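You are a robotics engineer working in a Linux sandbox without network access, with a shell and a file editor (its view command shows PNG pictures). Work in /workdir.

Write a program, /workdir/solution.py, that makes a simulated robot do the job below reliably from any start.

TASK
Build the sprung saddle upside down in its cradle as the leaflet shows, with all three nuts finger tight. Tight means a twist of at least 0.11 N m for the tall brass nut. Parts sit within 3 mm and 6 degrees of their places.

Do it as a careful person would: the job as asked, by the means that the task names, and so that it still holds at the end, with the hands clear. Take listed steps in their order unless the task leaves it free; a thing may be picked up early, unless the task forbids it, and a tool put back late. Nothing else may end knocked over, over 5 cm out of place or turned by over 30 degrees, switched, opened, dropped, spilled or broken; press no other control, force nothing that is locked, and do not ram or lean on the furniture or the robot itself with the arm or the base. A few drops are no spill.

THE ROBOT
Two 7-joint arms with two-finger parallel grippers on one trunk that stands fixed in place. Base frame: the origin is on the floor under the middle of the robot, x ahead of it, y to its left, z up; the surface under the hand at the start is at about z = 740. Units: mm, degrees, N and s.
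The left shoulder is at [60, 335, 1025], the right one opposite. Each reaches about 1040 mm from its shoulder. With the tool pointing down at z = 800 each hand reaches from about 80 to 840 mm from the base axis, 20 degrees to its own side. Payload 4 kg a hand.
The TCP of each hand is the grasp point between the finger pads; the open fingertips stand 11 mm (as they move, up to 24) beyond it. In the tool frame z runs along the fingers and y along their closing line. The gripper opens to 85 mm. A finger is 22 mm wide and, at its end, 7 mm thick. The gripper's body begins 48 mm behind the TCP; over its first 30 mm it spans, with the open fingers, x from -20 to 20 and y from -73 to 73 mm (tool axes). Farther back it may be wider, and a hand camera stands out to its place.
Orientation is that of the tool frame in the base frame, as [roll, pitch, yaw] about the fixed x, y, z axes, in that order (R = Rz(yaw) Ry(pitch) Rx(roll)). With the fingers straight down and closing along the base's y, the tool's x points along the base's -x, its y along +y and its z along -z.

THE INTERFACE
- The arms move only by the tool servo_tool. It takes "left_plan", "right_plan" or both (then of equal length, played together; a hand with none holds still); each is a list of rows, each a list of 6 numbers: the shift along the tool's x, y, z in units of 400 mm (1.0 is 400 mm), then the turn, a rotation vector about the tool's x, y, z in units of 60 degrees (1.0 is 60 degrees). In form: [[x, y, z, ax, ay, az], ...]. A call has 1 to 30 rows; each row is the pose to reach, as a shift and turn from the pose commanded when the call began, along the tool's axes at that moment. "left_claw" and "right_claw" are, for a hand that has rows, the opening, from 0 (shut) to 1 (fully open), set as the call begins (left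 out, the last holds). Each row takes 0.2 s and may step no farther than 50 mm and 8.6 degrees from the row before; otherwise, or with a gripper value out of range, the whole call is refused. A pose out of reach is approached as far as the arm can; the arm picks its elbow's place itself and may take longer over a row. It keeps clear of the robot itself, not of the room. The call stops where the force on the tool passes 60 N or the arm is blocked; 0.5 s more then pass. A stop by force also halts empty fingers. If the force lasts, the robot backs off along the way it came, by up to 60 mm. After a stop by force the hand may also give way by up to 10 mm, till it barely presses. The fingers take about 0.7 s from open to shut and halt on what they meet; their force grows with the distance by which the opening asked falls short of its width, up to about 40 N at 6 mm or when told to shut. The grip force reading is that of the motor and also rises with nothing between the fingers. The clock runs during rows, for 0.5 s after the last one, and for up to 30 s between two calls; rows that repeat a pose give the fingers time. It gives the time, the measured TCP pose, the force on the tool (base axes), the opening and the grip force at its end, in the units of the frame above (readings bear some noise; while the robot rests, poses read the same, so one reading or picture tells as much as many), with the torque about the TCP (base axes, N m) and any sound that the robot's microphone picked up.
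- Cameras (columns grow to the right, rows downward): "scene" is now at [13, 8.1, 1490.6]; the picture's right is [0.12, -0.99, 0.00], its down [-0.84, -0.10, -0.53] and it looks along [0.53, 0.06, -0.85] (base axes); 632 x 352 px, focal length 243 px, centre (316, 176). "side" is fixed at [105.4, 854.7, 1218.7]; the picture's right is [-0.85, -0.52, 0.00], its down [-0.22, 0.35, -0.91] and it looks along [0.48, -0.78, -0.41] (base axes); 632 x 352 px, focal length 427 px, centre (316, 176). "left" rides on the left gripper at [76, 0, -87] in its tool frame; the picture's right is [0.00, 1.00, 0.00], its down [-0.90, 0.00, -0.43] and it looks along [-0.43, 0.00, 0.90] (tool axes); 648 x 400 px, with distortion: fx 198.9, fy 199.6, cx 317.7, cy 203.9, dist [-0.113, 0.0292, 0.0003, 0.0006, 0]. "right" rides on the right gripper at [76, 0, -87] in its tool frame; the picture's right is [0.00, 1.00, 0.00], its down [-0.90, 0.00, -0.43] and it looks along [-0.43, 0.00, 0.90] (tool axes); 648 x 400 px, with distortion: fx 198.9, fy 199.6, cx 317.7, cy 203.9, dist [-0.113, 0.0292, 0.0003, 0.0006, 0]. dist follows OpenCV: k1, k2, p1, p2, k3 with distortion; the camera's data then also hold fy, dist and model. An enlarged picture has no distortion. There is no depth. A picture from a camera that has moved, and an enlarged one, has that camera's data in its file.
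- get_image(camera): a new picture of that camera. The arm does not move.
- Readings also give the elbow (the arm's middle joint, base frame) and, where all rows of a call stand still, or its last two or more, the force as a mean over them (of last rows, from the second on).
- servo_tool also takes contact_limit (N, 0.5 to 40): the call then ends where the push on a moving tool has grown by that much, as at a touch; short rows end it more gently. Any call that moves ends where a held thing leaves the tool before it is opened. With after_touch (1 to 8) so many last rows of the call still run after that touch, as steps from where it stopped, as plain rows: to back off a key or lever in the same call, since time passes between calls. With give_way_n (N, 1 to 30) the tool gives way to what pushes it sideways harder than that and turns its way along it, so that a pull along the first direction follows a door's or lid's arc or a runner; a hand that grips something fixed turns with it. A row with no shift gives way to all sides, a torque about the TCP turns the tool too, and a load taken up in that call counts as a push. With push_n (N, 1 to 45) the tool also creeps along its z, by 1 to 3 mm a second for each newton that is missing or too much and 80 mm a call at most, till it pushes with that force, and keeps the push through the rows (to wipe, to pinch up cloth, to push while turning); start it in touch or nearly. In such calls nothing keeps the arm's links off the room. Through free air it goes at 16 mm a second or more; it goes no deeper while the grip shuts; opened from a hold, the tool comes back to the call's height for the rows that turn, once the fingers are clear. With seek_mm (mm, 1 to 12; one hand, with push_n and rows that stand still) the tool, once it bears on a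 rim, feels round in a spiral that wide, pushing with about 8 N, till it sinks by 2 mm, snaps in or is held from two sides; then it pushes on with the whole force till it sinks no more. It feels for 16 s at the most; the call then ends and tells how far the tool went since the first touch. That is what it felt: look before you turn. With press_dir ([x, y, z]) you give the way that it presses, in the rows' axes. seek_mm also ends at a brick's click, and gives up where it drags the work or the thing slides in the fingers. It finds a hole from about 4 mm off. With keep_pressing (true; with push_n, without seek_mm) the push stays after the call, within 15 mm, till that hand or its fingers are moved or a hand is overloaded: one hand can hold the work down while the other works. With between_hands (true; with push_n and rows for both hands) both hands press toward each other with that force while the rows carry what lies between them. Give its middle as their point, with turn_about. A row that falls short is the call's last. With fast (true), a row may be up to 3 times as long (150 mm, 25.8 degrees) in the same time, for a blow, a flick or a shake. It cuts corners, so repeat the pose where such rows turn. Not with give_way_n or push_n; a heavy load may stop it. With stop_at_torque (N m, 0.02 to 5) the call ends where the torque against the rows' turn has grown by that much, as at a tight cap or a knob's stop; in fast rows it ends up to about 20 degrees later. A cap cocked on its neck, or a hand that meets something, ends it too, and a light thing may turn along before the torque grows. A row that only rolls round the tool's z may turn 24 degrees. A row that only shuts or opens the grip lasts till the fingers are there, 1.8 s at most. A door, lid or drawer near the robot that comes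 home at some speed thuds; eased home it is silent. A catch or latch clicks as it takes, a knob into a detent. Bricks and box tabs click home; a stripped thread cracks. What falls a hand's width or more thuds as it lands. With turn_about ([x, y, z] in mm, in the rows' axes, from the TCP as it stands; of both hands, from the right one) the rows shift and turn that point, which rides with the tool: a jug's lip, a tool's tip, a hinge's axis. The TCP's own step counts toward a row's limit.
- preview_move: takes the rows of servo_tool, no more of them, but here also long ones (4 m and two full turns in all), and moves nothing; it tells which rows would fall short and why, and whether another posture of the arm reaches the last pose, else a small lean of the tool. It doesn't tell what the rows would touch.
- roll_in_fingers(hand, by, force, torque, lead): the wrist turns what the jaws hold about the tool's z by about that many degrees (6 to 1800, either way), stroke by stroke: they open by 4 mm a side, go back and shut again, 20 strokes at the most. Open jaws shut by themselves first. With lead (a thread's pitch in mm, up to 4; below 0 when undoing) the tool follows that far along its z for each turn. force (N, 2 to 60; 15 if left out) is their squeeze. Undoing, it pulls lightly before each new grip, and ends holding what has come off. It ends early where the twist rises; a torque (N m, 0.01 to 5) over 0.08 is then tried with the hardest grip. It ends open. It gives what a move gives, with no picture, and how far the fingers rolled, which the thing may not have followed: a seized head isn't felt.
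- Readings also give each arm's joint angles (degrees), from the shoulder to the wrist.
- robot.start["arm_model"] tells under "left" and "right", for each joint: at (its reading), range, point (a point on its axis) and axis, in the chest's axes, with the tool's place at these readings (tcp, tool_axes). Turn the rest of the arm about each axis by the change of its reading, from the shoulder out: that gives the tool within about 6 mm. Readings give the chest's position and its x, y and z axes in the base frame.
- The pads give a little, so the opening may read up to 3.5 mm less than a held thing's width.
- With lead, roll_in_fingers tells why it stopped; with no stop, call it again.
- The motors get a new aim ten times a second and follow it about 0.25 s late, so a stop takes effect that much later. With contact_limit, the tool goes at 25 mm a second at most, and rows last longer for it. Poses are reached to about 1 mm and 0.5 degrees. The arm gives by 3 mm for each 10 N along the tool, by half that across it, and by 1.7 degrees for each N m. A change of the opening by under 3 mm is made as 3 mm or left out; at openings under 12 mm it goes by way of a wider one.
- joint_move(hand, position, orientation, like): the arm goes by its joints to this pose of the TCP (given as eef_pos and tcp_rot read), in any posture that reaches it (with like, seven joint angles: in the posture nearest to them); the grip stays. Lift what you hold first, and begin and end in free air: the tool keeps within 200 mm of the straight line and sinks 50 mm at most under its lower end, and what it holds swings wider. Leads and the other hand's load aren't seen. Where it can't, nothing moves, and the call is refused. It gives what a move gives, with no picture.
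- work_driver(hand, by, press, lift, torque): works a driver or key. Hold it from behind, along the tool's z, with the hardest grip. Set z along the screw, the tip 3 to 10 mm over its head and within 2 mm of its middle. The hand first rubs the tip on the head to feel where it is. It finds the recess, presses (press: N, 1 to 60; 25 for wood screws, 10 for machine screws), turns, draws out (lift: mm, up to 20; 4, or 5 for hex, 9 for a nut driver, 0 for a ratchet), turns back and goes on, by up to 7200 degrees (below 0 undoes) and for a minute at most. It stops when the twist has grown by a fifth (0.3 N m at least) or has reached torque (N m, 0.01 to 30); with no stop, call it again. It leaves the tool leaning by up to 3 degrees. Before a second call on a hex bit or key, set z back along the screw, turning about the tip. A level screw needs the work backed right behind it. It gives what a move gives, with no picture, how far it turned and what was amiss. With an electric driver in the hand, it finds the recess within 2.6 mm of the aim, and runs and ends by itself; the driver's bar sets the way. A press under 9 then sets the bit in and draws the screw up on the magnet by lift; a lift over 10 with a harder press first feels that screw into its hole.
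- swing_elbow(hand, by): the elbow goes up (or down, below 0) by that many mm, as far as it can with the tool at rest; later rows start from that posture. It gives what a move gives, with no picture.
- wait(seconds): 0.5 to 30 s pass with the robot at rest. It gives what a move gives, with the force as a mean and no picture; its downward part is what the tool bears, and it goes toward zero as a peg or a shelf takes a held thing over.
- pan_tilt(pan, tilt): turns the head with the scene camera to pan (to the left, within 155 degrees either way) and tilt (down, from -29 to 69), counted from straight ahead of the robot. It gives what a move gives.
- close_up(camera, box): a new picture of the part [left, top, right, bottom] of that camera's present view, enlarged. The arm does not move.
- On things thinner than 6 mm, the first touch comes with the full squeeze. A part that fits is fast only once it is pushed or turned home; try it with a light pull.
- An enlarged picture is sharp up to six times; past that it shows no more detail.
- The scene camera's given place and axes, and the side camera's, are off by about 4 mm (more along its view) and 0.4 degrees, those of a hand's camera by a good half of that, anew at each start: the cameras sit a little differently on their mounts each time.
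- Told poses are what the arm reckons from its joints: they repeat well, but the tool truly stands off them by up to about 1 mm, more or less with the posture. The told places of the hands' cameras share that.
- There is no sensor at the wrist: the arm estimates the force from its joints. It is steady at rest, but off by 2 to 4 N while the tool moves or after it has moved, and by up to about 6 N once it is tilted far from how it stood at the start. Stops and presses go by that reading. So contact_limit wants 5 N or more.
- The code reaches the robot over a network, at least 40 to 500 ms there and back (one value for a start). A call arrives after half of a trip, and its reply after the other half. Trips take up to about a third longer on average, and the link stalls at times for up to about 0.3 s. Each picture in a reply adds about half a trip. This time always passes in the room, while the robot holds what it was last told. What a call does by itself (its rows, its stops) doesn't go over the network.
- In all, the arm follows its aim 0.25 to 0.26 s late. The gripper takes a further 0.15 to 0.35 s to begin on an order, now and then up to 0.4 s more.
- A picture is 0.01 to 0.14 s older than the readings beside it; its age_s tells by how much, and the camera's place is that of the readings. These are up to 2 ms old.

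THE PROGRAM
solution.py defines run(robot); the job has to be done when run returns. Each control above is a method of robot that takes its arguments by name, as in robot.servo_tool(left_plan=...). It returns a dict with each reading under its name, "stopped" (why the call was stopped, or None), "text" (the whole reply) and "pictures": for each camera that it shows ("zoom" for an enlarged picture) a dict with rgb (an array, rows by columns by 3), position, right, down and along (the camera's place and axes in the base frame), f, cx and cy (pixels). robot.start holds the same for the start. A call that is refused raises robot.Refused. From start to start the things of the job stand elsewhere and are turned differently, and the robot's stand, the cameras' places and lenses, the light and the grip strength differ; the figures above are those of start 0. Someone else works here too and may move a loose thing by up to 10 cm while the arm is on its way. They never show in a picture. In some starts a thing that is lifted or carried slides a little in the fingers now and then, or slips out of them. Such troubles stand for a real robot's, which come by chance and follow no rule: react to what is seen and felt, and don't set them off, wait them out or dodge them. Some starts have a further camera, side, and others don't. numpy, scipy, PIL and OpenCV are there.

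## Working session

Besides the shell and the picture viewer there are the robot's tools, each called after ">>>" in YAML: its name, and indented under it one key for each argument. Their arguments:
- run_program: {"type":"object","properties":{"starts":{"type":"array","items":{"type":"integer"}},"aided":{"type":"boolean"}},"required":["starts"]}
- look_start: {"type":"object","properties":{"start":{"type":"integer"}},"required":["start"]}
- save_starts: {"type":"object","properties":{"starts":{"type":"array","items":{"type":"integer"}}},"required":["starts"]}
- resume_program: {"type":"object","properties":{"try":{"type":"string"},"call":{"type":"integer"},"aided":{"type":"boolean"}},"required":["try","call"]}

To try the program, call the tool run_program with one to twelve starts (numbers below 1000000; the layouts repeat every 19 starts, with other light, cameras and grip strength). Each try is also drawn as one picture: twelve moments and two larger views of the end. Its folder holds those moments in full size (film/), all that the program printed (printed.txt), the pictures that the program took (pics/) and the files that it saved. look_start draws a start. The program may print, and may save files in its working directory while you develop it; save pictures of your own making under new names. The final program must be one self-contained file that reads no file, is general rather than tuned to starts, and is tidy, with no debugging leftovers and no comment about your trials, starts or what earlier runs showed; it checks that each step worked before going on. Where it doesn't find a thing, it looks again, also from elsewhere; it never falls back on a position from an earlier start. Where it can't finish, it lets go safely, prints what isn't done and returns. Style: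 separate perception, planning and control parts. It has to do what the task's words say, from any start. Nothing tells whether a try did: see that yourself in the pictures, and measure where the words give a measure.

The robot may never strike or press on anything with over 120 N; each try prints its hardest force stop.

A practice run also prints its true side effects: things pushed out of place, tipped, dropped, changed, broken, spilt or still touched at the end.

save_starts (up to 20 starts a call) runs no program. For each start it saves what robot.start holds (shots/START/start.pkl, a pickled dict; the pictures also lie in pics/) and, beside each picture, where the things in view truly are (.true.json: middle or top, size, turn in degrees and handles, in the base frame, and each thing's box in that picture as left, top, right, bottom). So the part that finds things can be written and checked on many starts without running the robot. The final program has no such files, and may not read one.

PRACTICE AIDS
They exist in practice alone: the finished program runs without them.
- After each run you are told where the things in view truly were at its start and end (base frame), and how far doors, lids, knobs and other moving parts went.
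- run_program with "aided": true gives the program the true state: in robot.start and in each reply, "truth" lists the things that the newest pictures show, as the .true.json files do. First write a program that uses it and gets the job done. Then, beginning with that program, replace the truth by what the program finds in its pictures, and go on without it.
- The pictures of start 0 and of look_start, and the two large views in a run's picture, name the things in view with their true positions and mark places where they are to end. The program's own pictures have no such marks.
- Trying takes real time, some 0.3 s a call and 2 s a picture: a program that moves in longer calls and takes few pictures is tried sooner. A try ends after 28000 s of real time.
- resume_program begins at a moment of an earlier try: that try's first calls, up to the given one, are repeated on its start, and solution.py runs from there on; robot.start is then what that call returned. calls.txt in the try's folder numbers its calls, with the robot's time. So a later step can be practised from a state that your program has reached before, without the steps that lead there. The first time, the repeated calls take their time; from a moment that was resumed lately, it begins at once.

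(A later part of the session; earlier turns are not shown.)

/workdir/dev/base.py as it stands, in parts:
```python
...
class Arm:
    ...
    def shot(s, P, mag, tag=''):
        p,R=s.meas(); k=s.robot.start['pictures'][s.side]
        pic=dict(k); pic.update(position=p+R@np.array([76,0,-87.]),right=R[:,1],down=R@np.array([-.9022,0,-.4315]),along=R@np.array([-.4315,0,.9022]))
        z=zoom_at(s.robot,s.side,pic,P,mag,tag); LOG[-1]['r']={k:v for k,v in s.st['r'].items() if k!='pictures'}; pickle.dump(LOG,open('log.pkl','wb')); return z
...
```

View /workdir/dev/m1.png

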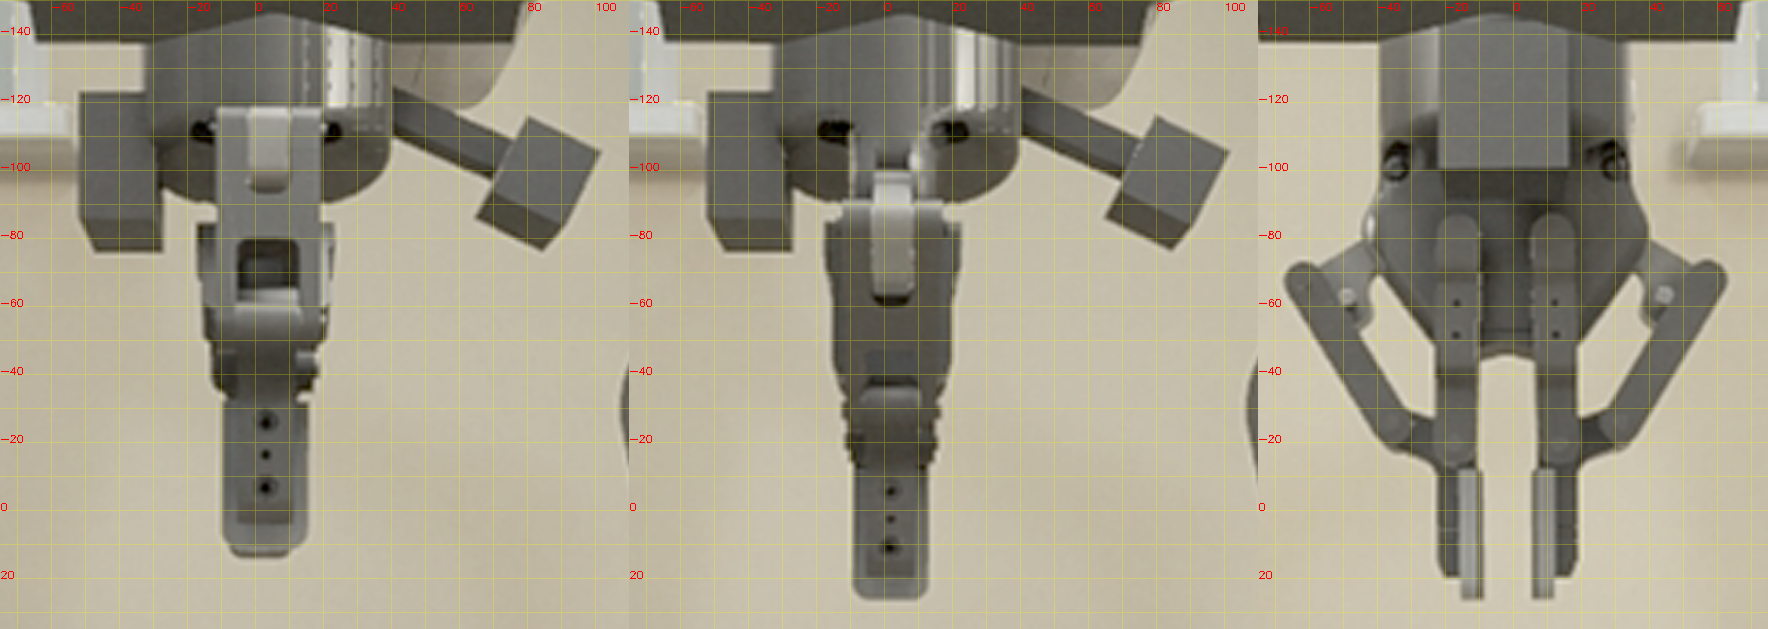

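```bash
mkdir -p /workdir/src; cd /workdir/src; cat > a_geometry.py <<'E'
import itertools
import math
from dataclasses import dataclass, field

import cv2
import numpy as np
from scipy.spatial.transform import Rotation

# ======================================================================================
# Geometry: poses and simple solids (mm and degrees throughout)
# ======================================================================================

X, Y, Z = np.eye(3)


def unit(v):
    v = np.asarray(v, float)
    return v / np.maximum(np.linalg.norm(v, axis=-1, keepdims=True), 1e-9)


def turn(axis, degrees=1.0):
    """Rotation matrix for the rotation vector axis * degrees."""
    return Rotation.from_rotvec(np.asarray(axis, float) * degrees, degrees=True).as_matrix()


def turn_vector(rotation):
    return Rotation.from_matrix(rotation).as_rotvec(degrees=True)


def angle(a, b):
    return math.degrees(math.atan2(np.linalg.norm(np.cross(a, b)), np.dot(a, b)))


def swing(a, b):
    """The smallest rotation that takes direction a to direction b."""
    axis = np.cross(a, b)
    if np.linalg.norm(axis) < 1e-9:
        axis = np.cross(a, X if abs(unit(a)[0]) < 0.9 else Y)
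    return turn(unit(axis), angle(a, b))


def heading(v):
    return math.degrees(math.atan2(v[1], v[0]))


def wrap(degrees, period=360.0):
    return (degrees + period / 2) % period - period / 2


def pose(position=(0, 0, 0), rotation=None):
    matrix = np.eye(4)
    matrix[:3, 3] = position
    if rotation is not None:
        matrix[:3, :3] = rotation
    return matrix


def inverse(matrix):
    return pose(-matrix[:3, :3].T @ matrix[:3, 3], matrix[:3, :3].T)


def carry(matrix, points):
    return np.asarray(points, float) @ matrix[:3, :3].T + matrix[:3, 3]


def shifted(matrix, offset):
    return pose(matrix[:3, 3] + offset, matrix[:3, :3])


def line_samples(a, b, step):
    """Points along a straight edge, and its direction at each."""
    count = max(1, round(np.linalg.norm(b - a) / step))
    share = (np.arange(count)[:, None] + 0.5) / count
    return a + share * (b - a), np.tile(unit(b - a), (count, 1))


def circle_samples(centre, radius, step):
    count = max(12, round(2 * math.pi * radius / step))
    a = np.linspace(0, 2 * math.pi, count, endpoint=False)
    cos, sin, zero = np.cos(a), np.sin(a), np.zeros(count)
    return centre + radius * np.stack([cos, sin, zero], 1), np.stack([-sin, cos, zero], 1)


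def slab_span(start, rate, low, high):
    """Where start + t * rate lies between low and high."""
    rate = np.where(np.abs(rate) < 1e-9, 1e-9, rate)
    a, b = (low - start) / rate, (high - start) / rate
    return np.minimum(a, b), np.maximum(a, b)


class Ring:
    """A cylinder along z, hollow if it has a bore."""

    def __init__(self, diameter, bore, low, high, at=(0, 0)):
        self.outer, self.inner = diameter / 2, bore / 2
        self.low, self.high, self.at = low, high, np.array([*at, 0.0])

    def distance(self, points):
        radial = np.linalg.norm((points - self.at)[:, :2], axis=1) - self.outer
        axial = np.maximum(self.low - points[:, 2], points[:, 2] - self.high)
        return (np.hypot(np.maximum(radial, 0), np.maximum(axial, 0))
                + np.minimum(np.maximum(radial, axial), 0))

    def hides(self, points, rays, reach):
        p, d = (points - self.at)[:, :2], rays[:, :2]
        enter, leave = slab_span(points[:, 2], rays[:, 2], self.low + 0.02, self.high - 0.02)
        enter, leave = np.maximum(enter, 0), np.minimum(leave, reach)
        a, b = np.maximum((d * d).sum(1), 1e-9), (p * d).sum(1)

        def inside(radius):
            half = np.sqrt(np.maximum(b * b - a * ((p * p).sum(1) - radius ** 2), 0))
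            return np.maximum(np.minimum(leave, (half - b) / a)
                              - np.maximum(enter, (-half - b) / a), 0)

        return inside(self.outer - 0.02) - inside(self.inner + 0.02) > 0.05

    def edges(self, eye, step):
        found = [circle_samples(self.at + Z * z, radius, step)
                 for radius in (self.outer, self.inner) if radius for z in (self.low, self.high)]
        to_eye = (eye - self.at) * [1, 1, 0]
        if np.linalg.norm(to_eye) > self.outer and self.high - self.low > step:
            spread = math.degrees(math.acos(self.outer / np.linalg.norm(to_eye)))
            for side in (spread, -spread):
                flank = self.at + turn(Z, side) @ unit(to_eye) * self.outer
                found.append(line_samples(flank + Z * self.low, flank + Z * self.high, step))
        return found


class Bore(Ring):
    """The rims of a hole in another solid."""

    def __init__(self, diameter, low, high):
        super().__init__(diameter, diameter, low, high)

    def edges(self, eye, step):
        return [circle_samples(Z * z, self.outer, step) for z in (self.low, self.high)]


class Prism:
    """A convex outline, counter-clockwise, drawn out along z."""

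    def __init__(self, corners, low, high):
        self.corners = np.array([[*corner, 0.0] for corner in corners])
        self.low, self.high = low, high
        sides = np.cross(unit(np.roll(self.corners, -1, 0) - self.corners), Z)
        self.normals = np.vstack([sides, Z, -Z])
        self.offsets = np.append((sides * self.corners).sum(1), [high, -low])

    def distance(self, points):
        return (points @ self.normals.T - self.offsets).max(1)

    def hides(self, points, rays, reach):
        enter, leave = slab_span(points @ self.normals.T, rays @ self.normals.T,
                                 -1e5, self.offsets - 0.02)
        return np.minimum(leave.min(1), reach) - np.maximum(enter.max(1), 0) > 0.05

    def edges(self, eye, step):
        found = []
        for a, b in zip(self.corners, np.roll(self.corners, -1, 0)):
            found += [line_samples(a + Z * z, b + Z * z, step) for z in (self.low, self.high)]
            found.append(line_samples(a + Z * self.low, a + Z * self.high, step))
        return found


def box(xs, ys, zs):
    (x0, x1), (y0, y1) = sorted(xs), sorted(ys)
    return Prism([(x0, y0), (x1, y0), (x1, y1), (x0, y1)], *sorted(zs))


class Wire:
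    """A round rod bent along a line of points."""

    def __init__(self, path, diameter):
        path = np.array(path, float)
        self.starts, self.spans, self.radius = path[:-1], np.diff(path, axis=0), diameter / 2
        self.squares = (self.spans ** 2).sum(1)

    def distance(self, points):
        offset = points[:, None] - self.starts
        share = np.clip((offset * self.spans).sum(2) / self.squares, 0, 1)
        return np.linalg.norm(offset - share[..., None] * self.spans, axis=2).min(1) - self.radius

    def hides(self, points, rays, reach):
        along_span = points @ self.spans.T - (self.starts * self.spans).sum(1)
        along_ray = (points * rays).sum(1)[:, None] - rays @ self.starts.T
        both = rays @ self.spans.T
        share = np.clip((along_span - along_ray * both) / np.maximum(self.squares - both ** 2, 1e-6), 0, 1)
        depth = np.clip(share * both - along_ray, 0, reach[:, None])
        apart = (points ** 2).sum(1)[:, None] - 2 * points @ self.starts.T + (self.starts ** 2).sum(1)
        gap = (apart + depth ** 2 + share ** 2 * self.squares
               + 2 * (depth * along_ray - share * along_span - depth * share * both))
        return (gap < (self.radius - 0.15) ** 2).any(1)

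    def edges(self, eye, step):
        lengths = np.sqrt(self.squares)
        ends = np.cumsum(lengths)
        run = np.arange(step / 2, ends[-1], step)
        k = np.searchsorted(ends, run)
        points = self.starts[k] + self.spans[k] * (1 - (ends[k] - run) / lengths[k])[:, None]
        tangents = unit(self.spans[k])
        aside = self.radius * unit(np.cross(tangents, eye - points))
        return [(points + aside, tangents), (points - aside, tangents)]


@dataclass
class Body:
    """Solids that stand at a pose."""
    solids: list
    at: np.ndarray = field(default_factory=pose)

    def distance(self, points):
        local = carry(inverse(self.at), points)
        return np.min([solid.distance(local) for solid in self.solids], axis=0)

    def hides(self, points, eye):
        local = carry(inverse(self.at), points)
        rays = carry(inverse(self.at), eye) - local
        reach = np.linalg.norm(rays, axis=1)
        return np.any([solid.hides(local, rays / reach[:, None], reach) for solid in self.solids], axis=0)

    def outline(self, eye, step, others=()):
        """Points and tangents, in the base frame, of the edges that can be seen from eye."""
        local_eye = carry(inverse(self.at), eye)
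        edges = [edge for solid in self.solids for edge in solid.edges(local_eye, step)]
        points = carry(self.at, np.vstack([edge[0] for edge in edges]))
        tangents = np.vstack([edge[1] for edge in edges]) @ self.at[:3, :3].T
        seen = ~np.any([body.hides(points, eye) for body in (self, *others)], axis=0)
        return points[seen], tangents[seen]
E
cat > c_fit.py <<'E'
# ======================================================================================
# Perception: pictures, and fitting the edges of a model to them
# ======================================================================================


class View:
    """An enlarged (undistorted) picture with the pose of its camera."""

    BINS = 12

    def __init__(self, picture, mount=None, screens=()):
        self.rgb = picture["rgb"]
        self.f, self.centre = picture["f"], np.array([picture["cx"], picture["cy"]]) - 0.5
        axes = np.stack([picture["right"], picture["down"], picture["along"]], 1)
        self.told = pose(picture["position"], Rotation.from_matrix(axes).as_matrix())
        self.mount = pose() if mount is None else mount
        self.screens = list(screens)
        tones = cv2.GaussianBlur(np.log(self.rgb.astype(np.float32) + 30), (0, 0), 1.0)
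        grey = tones.mean(2, keepdims=True)
        tones = grey + 2 * (tones - grey)
        self.slopes = [cv2.Sobel(tones, cv2.CV_32F, *order, scale=1 / 8) for order in ((1, 0), (0, 1))]
        self.grain = max(0.004, 3 * float(np.median(np.linalg.norm(self.slopes[0], axis=2))))
        self._maps = {}

    @property
    def at(self):
        return self.told @ self.mount

    @property
    def eye(self):
        return self.at[:3, 3]

    def pixels(self, points):
        local = carry(inverse(self.at), points)
        return self.f * local[..., :2] / np.maximum(local[..., 2:], 1.0) + self.centre

    def rays(self, pixels):
        flat = (np.asarray(pixels, float) - self.centre) / self.f
        return unit(np.concatenate([flat, np.ones_like(flat[..., :1])], -1)) @ self.at[:3, :3].T

    def on_level(self, pixels, z):
        rays = self.rays(pixels)
        return self.eye + rays * ((z - self.eye[2]) / rays[..., 2:])

    def inside(self, pixels, margin=3):
        return ((pixels >= margin) & (pixels < np.array(self.rgb.shape[1::-1]) - 1 - margin)).all(-1)

    def mm_per_pixel(self, point):
        return carry(inverse(self.at), point)[2] / self.f

    def outline(self, body, step, others=()):
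        """Visible edge points of a body, their pixels and their normals in the picture."""
        points, tangents = body.outline(self.eye, step, [*self.screens, *others])
        pixels = self.pixels(points)
        along = self.pixels(points + 0.1 * tangents) - pixels
        keep = self.inside(pixels) & (np.linalg.norm(along, axis=1) * self.mm_per_pixel(body.at[:3, 3]) > 0.025)
        return points[keep], pixels[keep], unit(along[keep])[:, ::-1] * [1, -1]

    def strength(self, across, along):
        """From 0 to 1: how plainly the slopes across and along a line speak for an edge on it."""
        clear = np.maximum(np.linalg.norm(across, axis=-1) - 1.5 * np.linalg.norm(along, axis=-1), 0)
        return clear ** 2 / (clear ** 2 + (2 * self.grain) ** 2)

    def edge_maps(self, slack):
        """For each direction of the normal, the strength of edges within slack pixels."""
        if slack not in self._maps:
            gx, gy = self.slopes
            maps = []
            for a in np.arange(self.BINS) * math.pi / self.BINS:
                cos, sin = np.float32(math.cos(a)), np.float32(math.sin(a))
                edges = self.strength(gx * cos + gy * sin, gy * cos - gx * sin)
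                edges = cv2.dilate(cv2.blur(edges, (3, 3)), np.ones((2 * slack + 1,) * 2, np.uint8))
                maps.append(cv2.blur(edges, (slack | 1,) * 2))
            self._maps[slack] = np.array(maps)
        return self._maps[slack]

    def nearest_edges(self, pixels, normals, reach):
        """Offset along each normal to the likeliest edge within reach pixels, and its strength."""
        steps = np.arange(-math.ceil(reach) - 1, math.ceil(reach) + 2, dtype=float)
        tangents = normals[:, ::-1] * [1, -1]
        line = pixels[:, None] + steps[:, None] * normals[:, None]
        gx, gy = (sum(cv2.remap(slope, (line + side * tangents[:, None]).astype(np.float32), None,
                                cv2.INTER_LINEAR) for side in (-1.5, 0, 1.5)) / 3 for slope in self.slopes)
        nx, ny = normals[:, None, :1], normals[:, None, 1:]
        across = gx * nx + gy * ny
        size = np.linalg.norm(across, axis=2)
        strength = self.strength(across, gy * nx - gx * ny)[:, 1:-1]
        before, here, after = size[:, :-2], size[:, 1:-1], size[:, 2:]
        peak = (here >= before) & (here > after)
        offsets = steps[1:-1] + np.clip(0.5 * (before - after) / np.minimum(before - 2 * here + after, -1e-9), -0.5, 0.5)
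        best = (peak * strength * here ** 0.25 / (1 + (2 * offsets / reach) ** 2)).argmax(1)
        rows = np.arange(len(best))
        return offsets[rows, best], (peak * strength)[rows, best]


@dataclass
class Fit:
    at: np.ndarray
    score: float


def sample_step(views, solids, at, count):
    """The spacing that puts about so many points on the edges that one view shows."""
    points, _ = Body(solids, at).outline(views[0].eye, 2.0)
    return float(np.clip(2.0 * len(points) / count, 0.3, 8.0))


def search(views, solids, guesses, shifts, others=(), keep=3):
    """Tries every guessed pose at every shift, and gives the best few."""
    spacing = np.sort(np.linalg.norm(shifts - shifts[len(shifts) // 2], axis=1))[1]
    step = sample_step(views, solids, guesses[0], 110)
    found = []
    for guess in guesses:
        total, count = np.zeros(len(shifts)), 0
        for view in views:
            points, _, normals = view.outline(Body(solids, guess), step, others)
            slack = max(1, round(0.5 * spacing / view.mm_per_pixel(guess[:3, 3])))
            bins = np.round(np.arctan2(normals[:, 1], normals[:, 0]) / math.pi * View.BINS).astype(int) % View.BINS
            pixels = np.round(view.pixels(points + shifts[:, None])).astype(int)
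            inside = view.inside(pixels, 0)
            pixels[~inside] = 0
            total += (view.edge_maps(slack)[bins, pixels[..., 1], pixels[..., 0]] * inside).sum(1)
            count += len(points)
        total /= count + 10
        for _ in range(keep):
            best = total.argmax()
            found.append(Fit(shifted(guess, shifts[best]), total[best]))
            total[np.linalg.norm(shifts - shifts[best], axis=1) < 2.5 * spacing] = 0
    return sorted(found, key=lambda fit: -fit.score)[:keep]


def edge_equations(view, body, step, reach, others):
    """Per edge point: its offset in mm, how a shift and turn of the body changes that, its weight."""
    points, pixels, normals = view.outline(body, step, others)
    if not len(points):
        return points, np.zeros(0), np.zeros((0, 3)), np.zeros(0)
    scale = view.mm_per_pixel(body.at[:3, 3])
    reach = max(reach / scale, 2.0)
    offsets, strength = view.nearest_edges(pixels, normals, reach)
    local = carry(inverse(view.at), points)
    slope = np.column_stack([normals, -(normals * local[:, :2]).sum(1) / local[:, 2]])
    slope = (slope * view.f * scale / local[:, 2:]) @ view.at[:3, :3].T
    return points, offsets * scale, slope, strength / (1 + (3 * offsets / reach) ** 2) ** 2


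def motion_rows(points, slope, frame):
    """How the offsets change with a shift (mm) along and a turn (degrees) about a frame's axes."""
    axes = frame[:3, :3]
    return np.hstack([slope @ axes, np.cross(points - frame[:3, 3], slope) @ axes * math.pi / 180])


EDGE_NOISE = 0.4


def refine(views, solids, guess, doubt, others=(), reaches=(2.0, 2.0, 1.2, 1.2, 0.7, 0.7, 0.5, 0.5), axes=None):
    """Moves a model onto the edges; doubt tells how far it may shift along and turn about the axes."""
    axes = np.eye(3) if axes is None else axes
    stiffness = np.diag(1 / np.square(doubt))
    step = sample_step(views, solids, guess, 300)
    change, at, score = np.zeros(6), guess, 0.0
    for reach in reaches:
        normal, pull, weights = stiffness.copy(), -stiffness @ change, []
        for view in views:
            points, offsets, slope, weight = edge_equations(view, Body(solids, at), step, reach, others)
            rows = motion_rows(points, slope, pose(at[:3, 3], axes))
            normal += rows.T @ (rows * weight[:, None]) / EDGE_NOISE ** 2
            pull += rows.T @ (offsets * weight) / EDGE_NOISE ** 2
            weights.append(np.sqrt(weight))
        change += np.linalg.solve(normal, pull)
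        at = pose(guess[:3, 3] + axes @ change[:3], turn(axes @ change[3:]) @ guess[:3, :3])
        weights = np.concatenate(weights)
        score = weights.sum() / (len(weights) + 10)
    return Fit(at, float(score))


def calibrate(views, solids, guess, doubt):
    """Finds how a camera sits on its mount from views of one rigid model; gives mount and fit."""
    stiffness = np.diag(1 / np.square([*doubt, 2.5, 2.5, 2.5, 0.3, 0.3, 0.3]))
    step = sample_step(views, solids, guess, 500)
    change, at, mount, score = np.zeros(12), guess, pose(), 0.0
    for reach in (6, 6, 4, 4, 3, 2, 2, 1.5, 1.5, 1, 1, 1):
        normal, pull, weights = stiffness.copy(), -stiffness @ change, []
        for view in views:
            view.mount = mount
            points, offsets, slope, weight = edge_equations(view, Body(solids, at), step, reach, ())
            rows = np.hstack([motion_rows(points, slope, pose(at[:3, 3])), -motion_rows(points, slope, view.at)])
            normal += rows.T @ (rows * weight[:, None]) / EDGE_NOISE ** 2
            pull += rows.T @ (offsets * weight) / EDGE_NOISE ** 2
            weights.append(np.sqrt(weight))
        change += np.linalg.solve(normal, pull)
        at = pose(guess[:3, 3] + change[:3], turn(change[3:6]) @ guess[:3, :3])
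        mount = pose(change[6:9], turn(change[9:]))
        score = np.concatenate(weights).mean()
    return mount, Fit(at, float(score))


def grid(reach, spacing, u=X, v=Y):
    """Shifts that fill a disc."""
    steps = np.arange(-(reach // spacing), reach // spacing + 1) * spacing
    return np.array([a * u + b * v for a in steps for b in steps if a * a + b * b <= reach * reach])
E
cd ../dev; cat > lib.py <<'E'
import glob,pickle,sys,time
for _f in sorted(glob.glob('/workdir/src/[a-y]_*.py')): exec(compile(open(_f).read(),_f,'exec'))
np.set_printoptions(precision=2,suppress=True,linewidth=160)
def overlay(view, bodies, step=1.0, crop=None, scale=1, others=(), gamma=0.8):
    im=np.ascontiguousarray((255*(view.rgb[:,:,::-1]/255.)**gamma).astype(np.uint8)); o=np.zeros(2)
    if crop is not None:
        P,r=crop; c=view.pixels(np.array(P,float)); r=r/view.mm_per_pixel(np.array(P,float))
        scale=scale/(2*r); o=c-r
        M=np.array([[scale,0,-o[0]*scale],[0,scale,-o[1]*scale]]); n=int(round(2*r*scale))
        im=cv2.warpAffine(im,M,(n,n),flags=cv2.INTER_CUBIC)
    elif scale!=1: im=cv2.warpAffine(im,np.array([[scale,0,0],[0,scale,0.]]),(int(im.shape[1]*scale),int(im.shape[0]*scale)),flags=cv2.INTER_CUBIC)
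    for k,b in enumerate(bodies):
        _,px,_=view.outline(b,step,others)
        for p in (px-o)*scale: cv2.circle(im,(int(p[0]*16),int(p[1]*16)),10,[(255,0,255),(255,255,0),(0,255,0)][k%3],-1,cv2.LINE_AA,4)
    return im
def sheet(ims,cols,out='/workdir/dev/m1.png',labels=None):
    h=max(i.shape[0] for i in ims); w=max(i.shape[1] for i in ims); rows=(len(ims)+cols-1)//cols
    M=np.zeros((rows*h,cols*w,3),np.uint8)
    for k,i in enumerate(ims):
        M[k//cols*h:k//cols*h+i.shape[0],k%cols*w:k%cols*w+i.shape[1]]=i
        if labels: cv2.putText(M,str(labels[k]),(k%cols*w+3,k//cols*h+14),0,0.45,(0,255,255),1)
    cv2.imwrite(out,M)
def show(T): return np.round(T[:3,3],2), np.round(turn_vector(T[:3,:3]),2)
E
cat > t1.py <<'E'
from lib import *
SEAT=lambda a:[Ring(46,10,12,16,a),Ring(30,10,16,20,a)]
CAP=lambda a:[Ring(46,10,16,19,a),Ring(30,10,12,16,a)]
D=SEAT((30,-210))+SEAT((100,-210))+CAP((30,-285))+CAP((100,-285))
for run,B in (('004_start1',[425,95,749]),('005_start4',[475,95,749])):
    L=pickle.load(open(f'../runs/{run}/log.pkl','rb'))
    vs=[View(e['pic']) for e in L if e['tag']=='discs']
    t=time.time()
    c=np.array([65,-247.5,0])
    m,f=calibrate(vs,D,pose(B),[20,20,3,.01,.01,2]); print(time.time()-t,show(m),show(f.at),f.score)
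    for v in vs:
        v.mount=m
        g=refine([v],D,f.at,[5,5,5,.01,.01,.01]); print('  ',g.at[:3,3]-f.at[:3,3],g.score)
    if run[2]=='4': sheet([overlay(v,[Body(D,f.at)],1.5,(carry(f.at,[a,b,17]),28),450) for v in (vs[1],vs[6]) for a,b in ((30,-210),(100,-210),(30,-285),(100,-285))],4)
E
python3 t1.py
```

```text
0.4530329704284668 (array([-0.7 , -0.23, -1.29]), array([-0.06,  0.17, -0.21])) (array([423.94,  95.03, 748.2 ]), array([0.  , 0.  , 0.21])) 0.5008092334844823
   [-0.15 -0.18  0.55] 0.4042181856391371
   [0.06 0.04 0.28] 0.4315749507953501
   [-0.09  0.21  0.26] 0.4745292671513274
   [ 0.01 -0.09 -0.03] 0.4961744715718445
   [ 0.27  0.02 -0.03] 0.4830512515287841
   [-0.01  0.06 -1.5 ] 0.4950519763983859
   [-0.1   0.41 -0.6 ] 0.40365616265103627
   [ 0.   -0.16  0.99] 0.5037229795973901
0.2293701171875 (array([0.99, 1.53, 0.77]), array([0.36, 0.26, 0.1 ])) (array([474.3 ,  95.43, 749.32]), array([ 0.  , -0.  ,  0.13])) 0.5220739043687678
   [-0.01 -0.13  0.55] 0.39033886102576926
   [-0.01  0.08 -0.25] 0.4169150798061733
   [0.02 0.13 0.37] 0.503803109115249
   [0.   0.1  0.38] 0.4830589989678385
```

View /workdir/dev/m1.png

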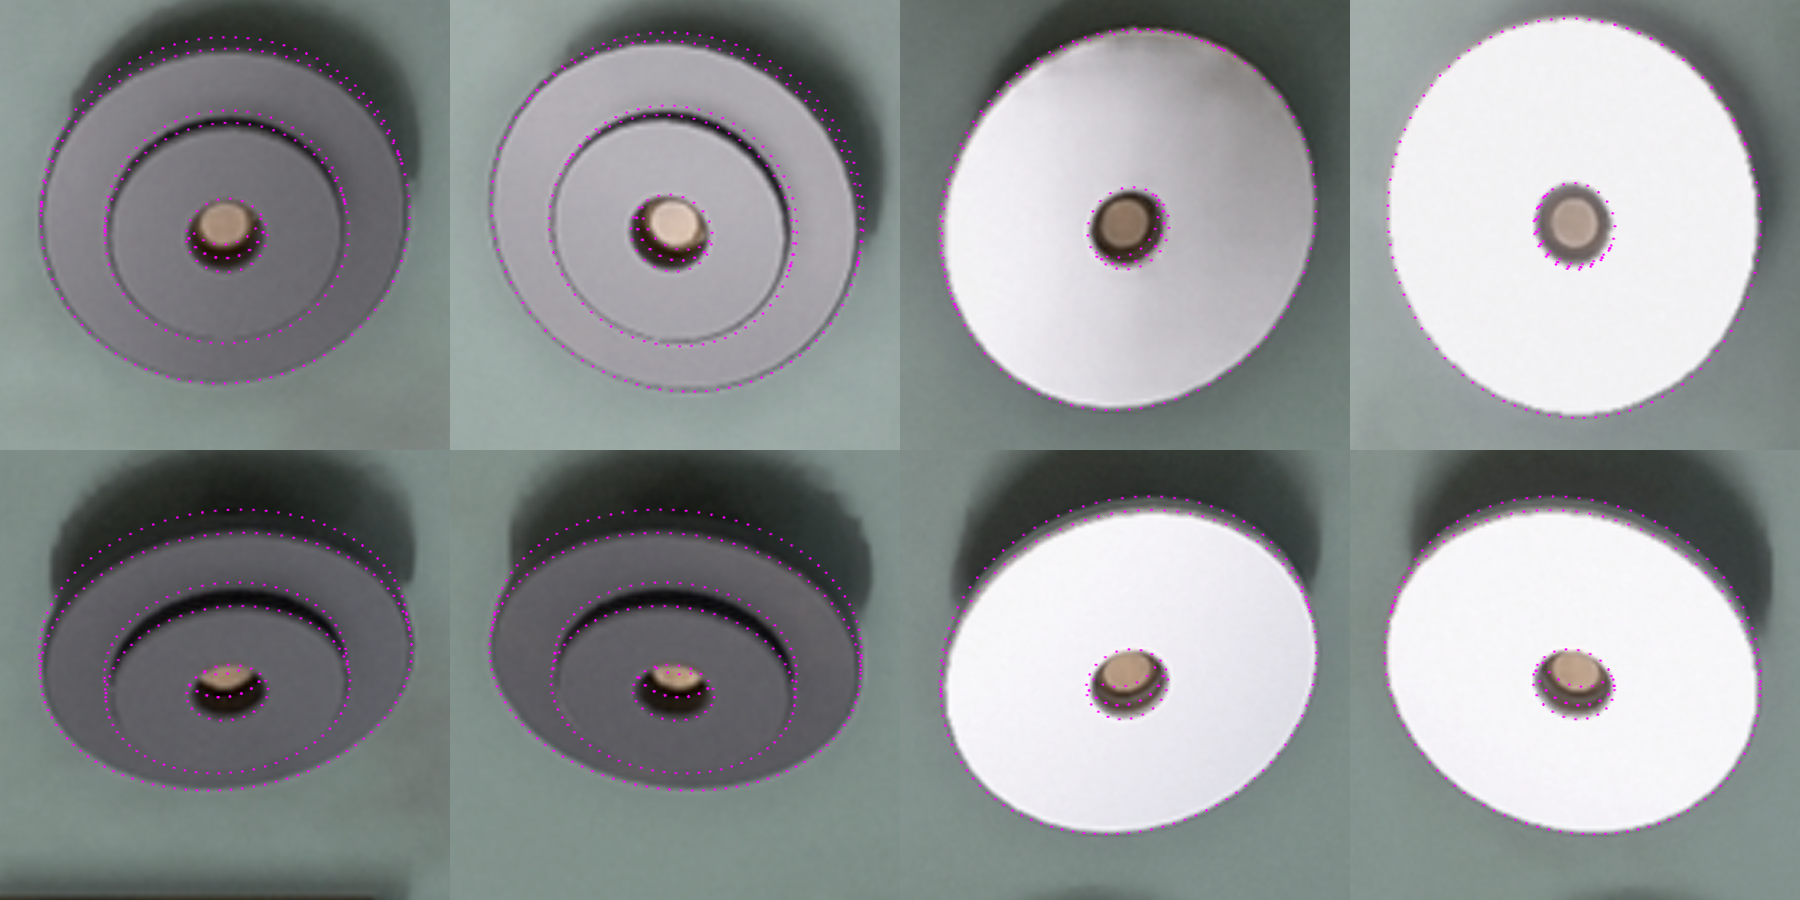

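```bash
cd /workdir/dev; cat >> lib.py <<'E'
def plane(view, O, U, V, ur, vr, s=4., grid=10, gamma=.7):
    us=np.arange(ur[0],ur[1],1/s); vs=np.arange(vr[0],vr[1],1/s)
    uu,vv=np.meshgrid(us,vs)
    P=np.array(O,float)+uu[...,None]*np.array(U,float)+vv[...,None]*np.array(V,float)
    px=view.pixels(P).astype(np.float32)
    im=cv2.remap((255*(view.rgb[:,:,::-1]/255.)**gamma).astype(np.uint8),px,None,cv2.INTER_CUBIC)
    if grid:
        o=im.copy()
        for u in range(int(np.ceil(ur[0]/grid))*grid,int(ur[1]),grid):
            x=int((u-ur[0])*s); cv2.line(o,(x,0),(x,o.shape[0]),(0,255,255),1)
        for v in range(int(np.ceil(vr[0]/grid))*grid,int(vr[1]),grid):
            y=int((v-vr[0])*s); cv2.line(o,(0,y),(o.shape[1],y),(0,255,255),1)
        im=cv2.addWeighted(im,.8,o,.2,0)
        for u in range(int(np.ceil(ur[0]/grid/2))*grid*2,int(ur[1]),grid*2): cv2.putText(im,str(u),(int((u-ur[0])*s),10),0,.35,(0,0,255))
        for v in range(int(np.ceil(vr[0]/grid/2))*grid*2,int(vr[1]),grid*2): cv2.putText(im,str(v),(0,int((v-vr[0])*s)),0,.35,(0,0,255))
    return im
def fit_dims(views, make, p0, sig, reaches=(3,3,2,2,1,1,.7,.7,.5,.5), step=0.7, others=()):
    """make(params dict)->list of Body. Fits params by moving edge samples (nearest neighbour correspondence)."""
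    keys=[k for k in sig]; p=dict(p0)
    from scipy.spatial import cKDTree
    for reach in reaches:
        A=[];b=[];W=[]
        for v in views:
            for bi,body in enumerate(make(p)):
                pts,off,sl,w=edge_equations(v,body,step,reach,others)
                if not len(pts): continue
                def allpts(B):
                    e=carry(inverse(B.at),v.eye); ed=[x for s in B.solids for x in s.edges(e,step)]
                    return carry(B.at,np.vstack([x[0] for x in ed]))
                base=allpts(body); idx=cKDTree(base).query(pts)[1]; J=[]
                for k in keys:
                    for h in (1e-4,-1e-4):
                        q=dict(p); q[k]+=h; n=allpts(make(q)[bi])
                        if len(n)==len(base): break
                    J.append(((n-base)[idx]*sl).sum(1)/h if len(n)==len(base) else np.zeros(len(idx)))
                A.append(np.array(J).T); b.append(off); W.append(w)
        A=np.vstack(A); b=np.concatenate(b); W=np.concatenate(W)
        S=np.diag([1/sig[k]**2 for k in keys]); d=np.array([p[k]-p0[k] for k in keys])
        x=np.linalg.solve(A.T@(A*W[:,None])/.09+S,A.T@(b*W)/.09-S@d)
        for k,dx in zip(keys,x): p[k]+=dx
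    print('score',np.sqrt(W).mean(),{k:round(float(p[k]),2) for k in keys})
    return p
E
cat > t2.py <<'E'
from lib import *
B=np.array([475,95,749.])
L=pickle.load(open(f'../runs/005_start4/log.pkl','rb'))
vs=[View(e['pic']) for e in L if e['tag']=='frame']
E=[Ring(23,10,10,13,(-113,245)),Ring(23,10,41,44,(63,190)),Ring(23,10,41,44,(63,300)),Ring(23,10,12,14,(-75,385)),Ring(23,10,12,14,(35,385))]
m,f=calibrate(vs,E,pose(B),[2,2,2,.01,.01,.5]); print(show(m),show(f.at),f.score)
for e in L: e['v']=View(e['pic'],m if e['cam']=='left' else pose([.99,1.53,.77],turn([.36,.26,.1])))
a=plane(L[19]['v'],B+[0,0,49],X,Y,(-135,85),(170,320),4)
b=plane(L[28]['v'],B+[0,267,0],X,Z,(-135,85),(-20,80),4)
c=plane(L[12]['v'],B+[0,0,37],X,Y,(-85,145),(-150,150),3)
d=plane(L[27]['v'],B+[0,0,14],X,Y,(-95,55),(350,410),6)
cv2.imwrite('m1.png',np.hstack([np.vstack([a,b,d[:,:880]]),np.vstack([c,np.zeros((460,690,3),np.uint8)])]))
E
python3 t2.py
```

```text
(array([-0.15,  2.26, -3.22]), array([-0.07, -0.18,  0.42])) (array([474.69,  93.86, 752.32]), array([-0.02,  0.  , -0.09])) 0.5024525156084015
```

View /workdir/dev/m1.png

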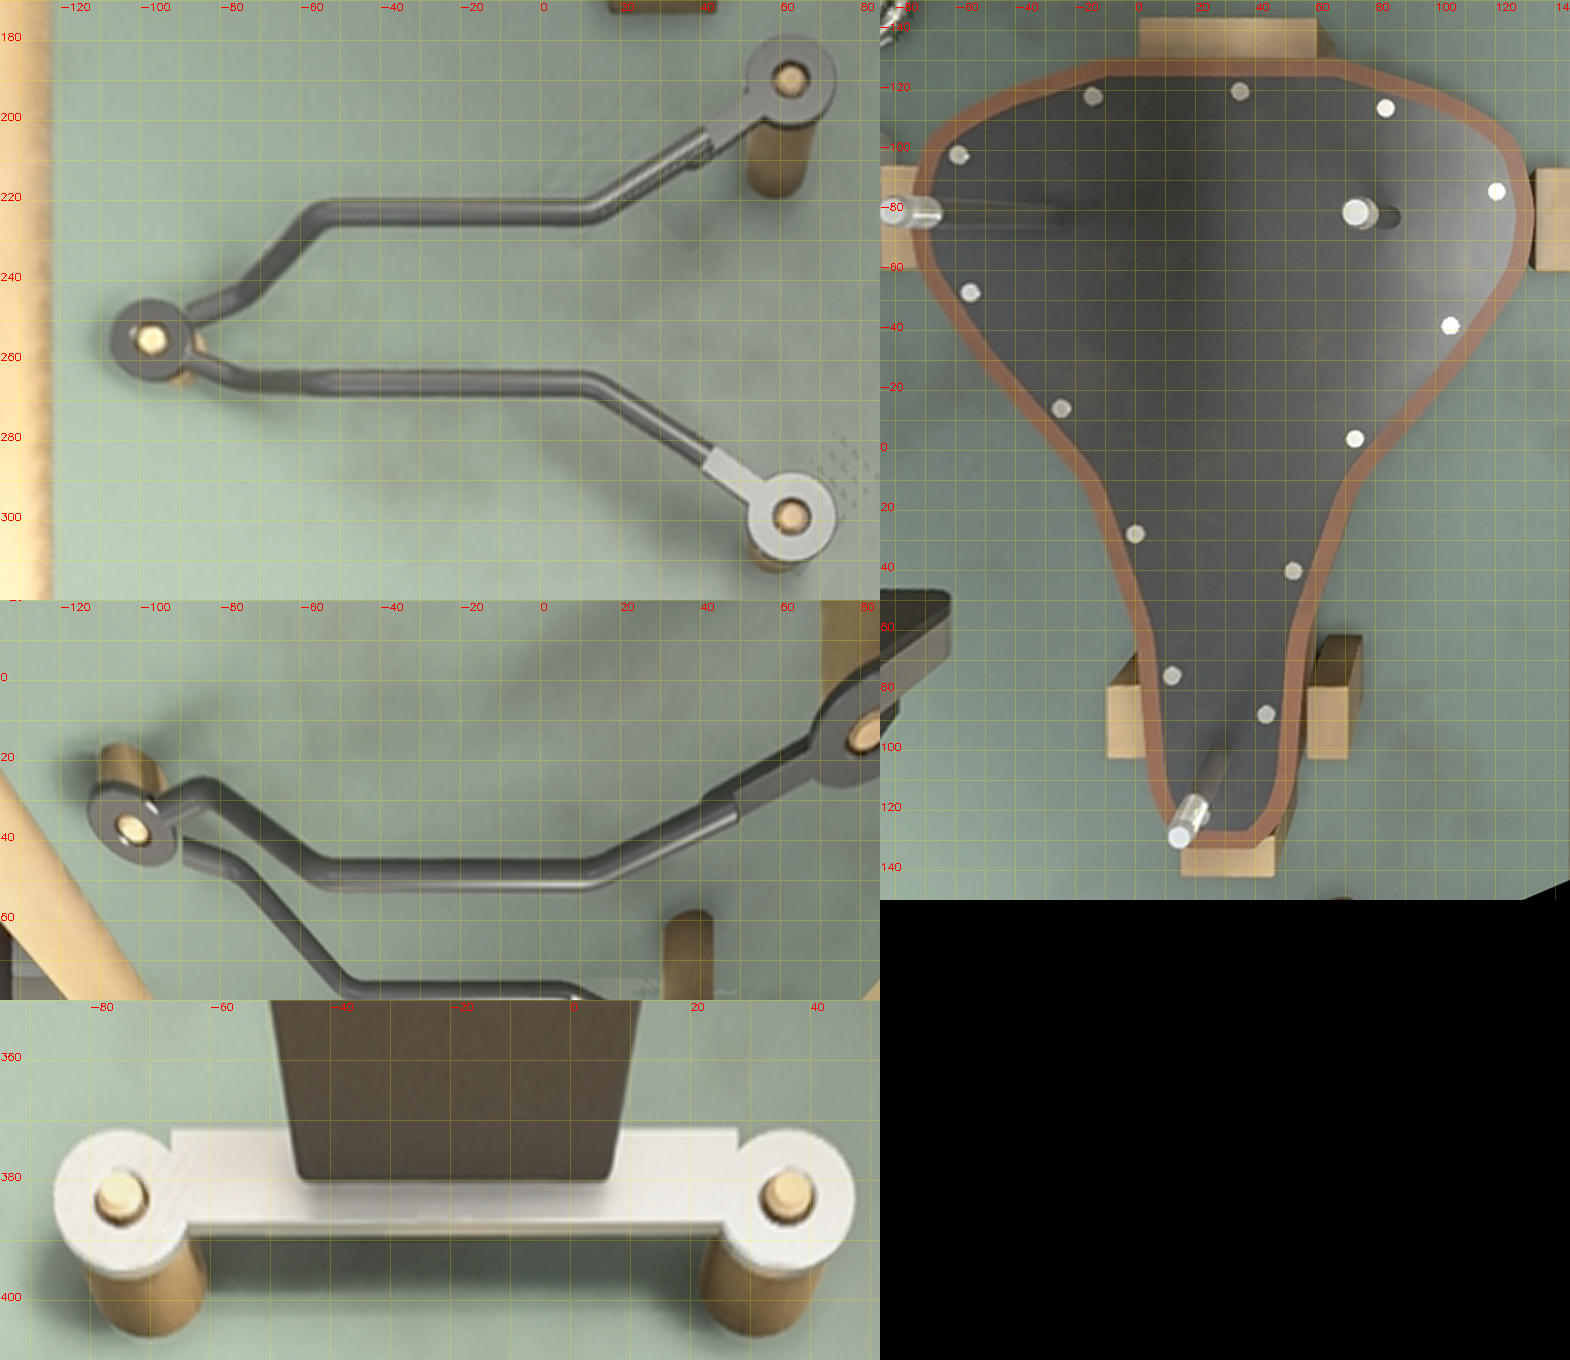

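```bash
cd /workdir/dev; cat > t3.py <<'E'
from lib import *
B=np.array([475,95,749.])
L=pickle.load(open(f'../runs/005_start4/log.pkl','rb'))
vs=[View(e['pic']) for e in L if e['tag'] in('frame','bracket')]
def frame(p):
    s=[Ring(p['d'],p['h'],0,p['t'],(0,y)) for y in (-55,55)]+[Ring(p['d'],p['h'],p['nz'],p['nz']+p['t'],(p['nx'],0))]
    for g in (1,-1):
        s.append(Wire([(p[f'x{i}'],g*p[f'y{i}'],p[f'z{i}']) for i in range(5)],p['w']))
    return s
def bracket(p):
    return [Ring(p['bd'],p['bh'],0,p['bt'],(x,0)) for x in (-55,55)]+[box((-p['px'],p['px']),(p['py0'],p['py1']),(0,p['bt'])),box((-p['rx'],p['rx']),(p['ry1'],p['ry2']),(p['bt'],p['rz'])),box((-p['qx'],p['qx']),(p['ry0'],p['ry1']),(p['qz0'],p['qz1']))]
def make(p):
    return [Body(frame(p),pose(B+[p['fx'],p['fy'],p['fz']],turn(Z,p['fa']))),Body(bracket(p),pose(B+[p['bx'],p['by'],p['bz']],turn(Z,p['ba'])))]
p=dict(d=23,h=9.6,t=4,nz=-31,nx=-176,w=7,x0=-164,y0=4,z0=-28,x1=-150,y1=9,z1=-27,x2=-119,y2=22,z2=6,x3=-50,y3=22,z3=6,x4=-20,y4=41,z4=1,fx=62.5,fy=244,fz=43,fa=0,
 bd=23,bh=9.6,bt=3,px=47,py0=-12,py1=4,rx=26,ry0=-12,ry1=-8,ry2=-4,rz=34,qx=23,qz0=7,qz1=32,bx=-20.3,by=384.5,bz=14,ba=0)
m=pose([-0.15,2.26,-3.22],turn([-0.07,-0.18,0.42]))
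for it in range(4):
    for v in vs: v.mount=m
    p=fit_dims(vs,make,p,{k:(2 if k[-1]!='a' else .5) for k in p},reaches=(3,3,2,1.5,1,1,1) if it==0 else (1.5,1,1,1))
    # joint mount
    class Sub:
        def __init__(s,b): s.b=b
        def edges(s,eye,step):
            return [(carry(s.b.at,a),t@s.b.at[:3,:3].T) for so in s.b.solids for a,t in so.edges(carry(inverse(s.b.at),eye),step)]
        def hides(s,pts,rays,reach):
            return np.any([so.hides(carry(inverse(s.b.at),pts),rays@s.b.at[:3,:3],reach) for so in s.b.solids],0)
    c=B+[0,300,30]
    m,f=calibrate(vs,[Sub(Body(b.solids,shifted(b.at,-c))) for b in make(p)],pose(c),[5,5,5,.01,.01,.5]); print(show(m),f.at[:3,3]-c,f.score)
    for k,d in zip('xyz',f.at[:3,3]-c): p['f'+k]+=d; p['b'+k]+=d
for v in vs: v.mount=m
sheet([overlay(vs[i],make(p),2,scale=1.45) for i in (1,4,5,6)],2)
E
python3 t3.py
```

```text
score 0.6209887922503549 {'d': 22.98, 'h': 9.33, 't': 3.23, 'nz': -30.85, 'nx': -176.03, 'w': 6.72, 'x0': -164.77, 'y0': 5.72, 'z0': -27.7, 'x1': -149.75, 'y1': 12.14, 'z1': -27.08, 'x2': -117.92, 'y2': 21.45, 'z2': 3.4, 'x3': -50.02, 'y3': 21.53, 'z3': 3.56, 'x4': -20.12, 'y4': 41.26, 'z4': 1.85, 'fx': 63.13, 'fy': 243.85, 'fz': 44.31, 'fa': -0.09, 'bd': 22.61, 'bh': 9.79, 'bt': 0.64, 'px': 46.9, 'py0': -11.53, 'py1': 3.85, 'rx': 25.62, 'ry0': -11.75, 'ry1': -6.8, 'ry2': -2.37, 'rz': 33.13, 'qx': 23.32, 'qz0': 5.02, 'qz1': 29.88, 'bx': -19.86, 'by': 384.03, 'bz': 14.49, 'ba': -0.05}
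(array([-0.35,  2.65, -3.17]), array([ 0.01, -0.17,  0.52])) [ 0.04 -0.01  0.07] 0.6218999548856147
score 0.6335336550485258 {'d': 22.91, 'h': 9.59, 't': 3.27, 'nz': -31.06, 'nx': -175.95, 'w': 6.74, 'x0': -164.82, 'y0': 5.86, 'z0': -27.85, 'x1': -149.93, 'y1': 12.06, 'z1': -27.34, 'x2': -117.91, 'y2': 21.44, 'z2': 3.32, 'x3': -50.02, 'y3': 21.53, 'z3': 3.48, 'x4': -20.05, 'y4': 41.18, 'z4': 2.21, 'fx': 63.05, 'fy': 243.8, 'fz': 44.43, 'fa': -0.15, 'bd': 22.64, 'bh': 9.77, 'bt': 0.53, 'px': 46.84, 'py0': -11.55, 'py1': 3.91, 'rx': 25.58, 'ry0': -11.77, 'ry1': -6.66, 'ry2': -1.78, 'rz': 32.23, 'qx': 23.33, 'qz0': 4.89, 'qz1': 29.82, 'bx': -19.74, 'by': 384.04, 'bz': 14.57, 'ba': -0.13}
(array([-0.31,  2.86, -3.16]), array([ 0.04, -0.18,  0.54])) [0.02 0.   0.05] 0.6344052657382339
score 0.6511612163297694 {'d': 22.88, 'h': 9.65, 't': 3.3, 'nz': -31.12, 'nx': -175.92, 'w': 6.75, 'x0': -164.82, 'y0': 5.86, 'z0': -27.87, 'x1': -149.98, 'y1': 12.03, 'z1': -27.41, 'x2': -117.89, 'y2': 21.44, 'z2': 3.32, 'x3': -50.05, 'y3': 21.52, 'z3': 3.47, 'x4': -19.99, 'y4': 41.1, 'z4': 2.6, 'fx': 63.0, 'fy': 243.75, 'fz': 44.47, 'fa': -0.18, 'bd': 22.66, 'bh': 9.78, 'bt': 0.45, 'px': 46.81, 'py0': -11.56, 'py1': 3.92, 'rx': 25.53, 'ry0': -11.8, 'ry1': -6.5, 'ry2': -1.4, 'rz': 31.54, 'qx': 23.3, 'qz0': 4.85, 'qz1': 29.92, 'bx': -19.71, 'by': 384.04, 'bz': 14.62, 'ba': -0.15}
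(array([-0.33,  2.82, -3.14]), array([ 0.04, -0.17,  0.53])) [ 0.03  0.01 -0.02] 0.6458440941874847
score 0.6526961184542652 {'d': 22.87, 'h': 9.69, 't': 3.31, 'nz': -31.11, 'nx': -175.91, 'w': 6.77, 'x0': -164.82, 'y0': 5.86, 'z0': -27.83, 'x1': -149.98, 'y1': 12.04, 'z1': -27.39, 'x2': -117.86, 'y2': 21.45, 'z2': 3.36, 'x3': -50.1, 'y3': 21.52, 'z3': 3.45, 'x4': -19.91, 'y4': 40.99, 'z4': 3.14, 'fx': 63.0, 'fy': 243.75, 'fz': 44.39, 'fa': -0.17, 'bd': 22.67, 'bh': 9.78, 'bt': 0.43, 'px': 46.83, 'py0': -11.56, 'py1': 3.91, 'rx': 25.56, 'ry0': -11.82, 'ry1': -6.45, 'ry2': -1.35, 'rz': 31.45, 'qx': 23.27, 'qz0': 4.87, 'qz1': 30.01, 'bx': -19.71, 'by': 384.05, 'bz': 14.55, 'ba': -0.14}
(array([-0.38,  2.8 , -3.15]), array([ 0.04, -0.16,  0.51])) [0.02 0.01 0.01] 0.6488264117645494
```

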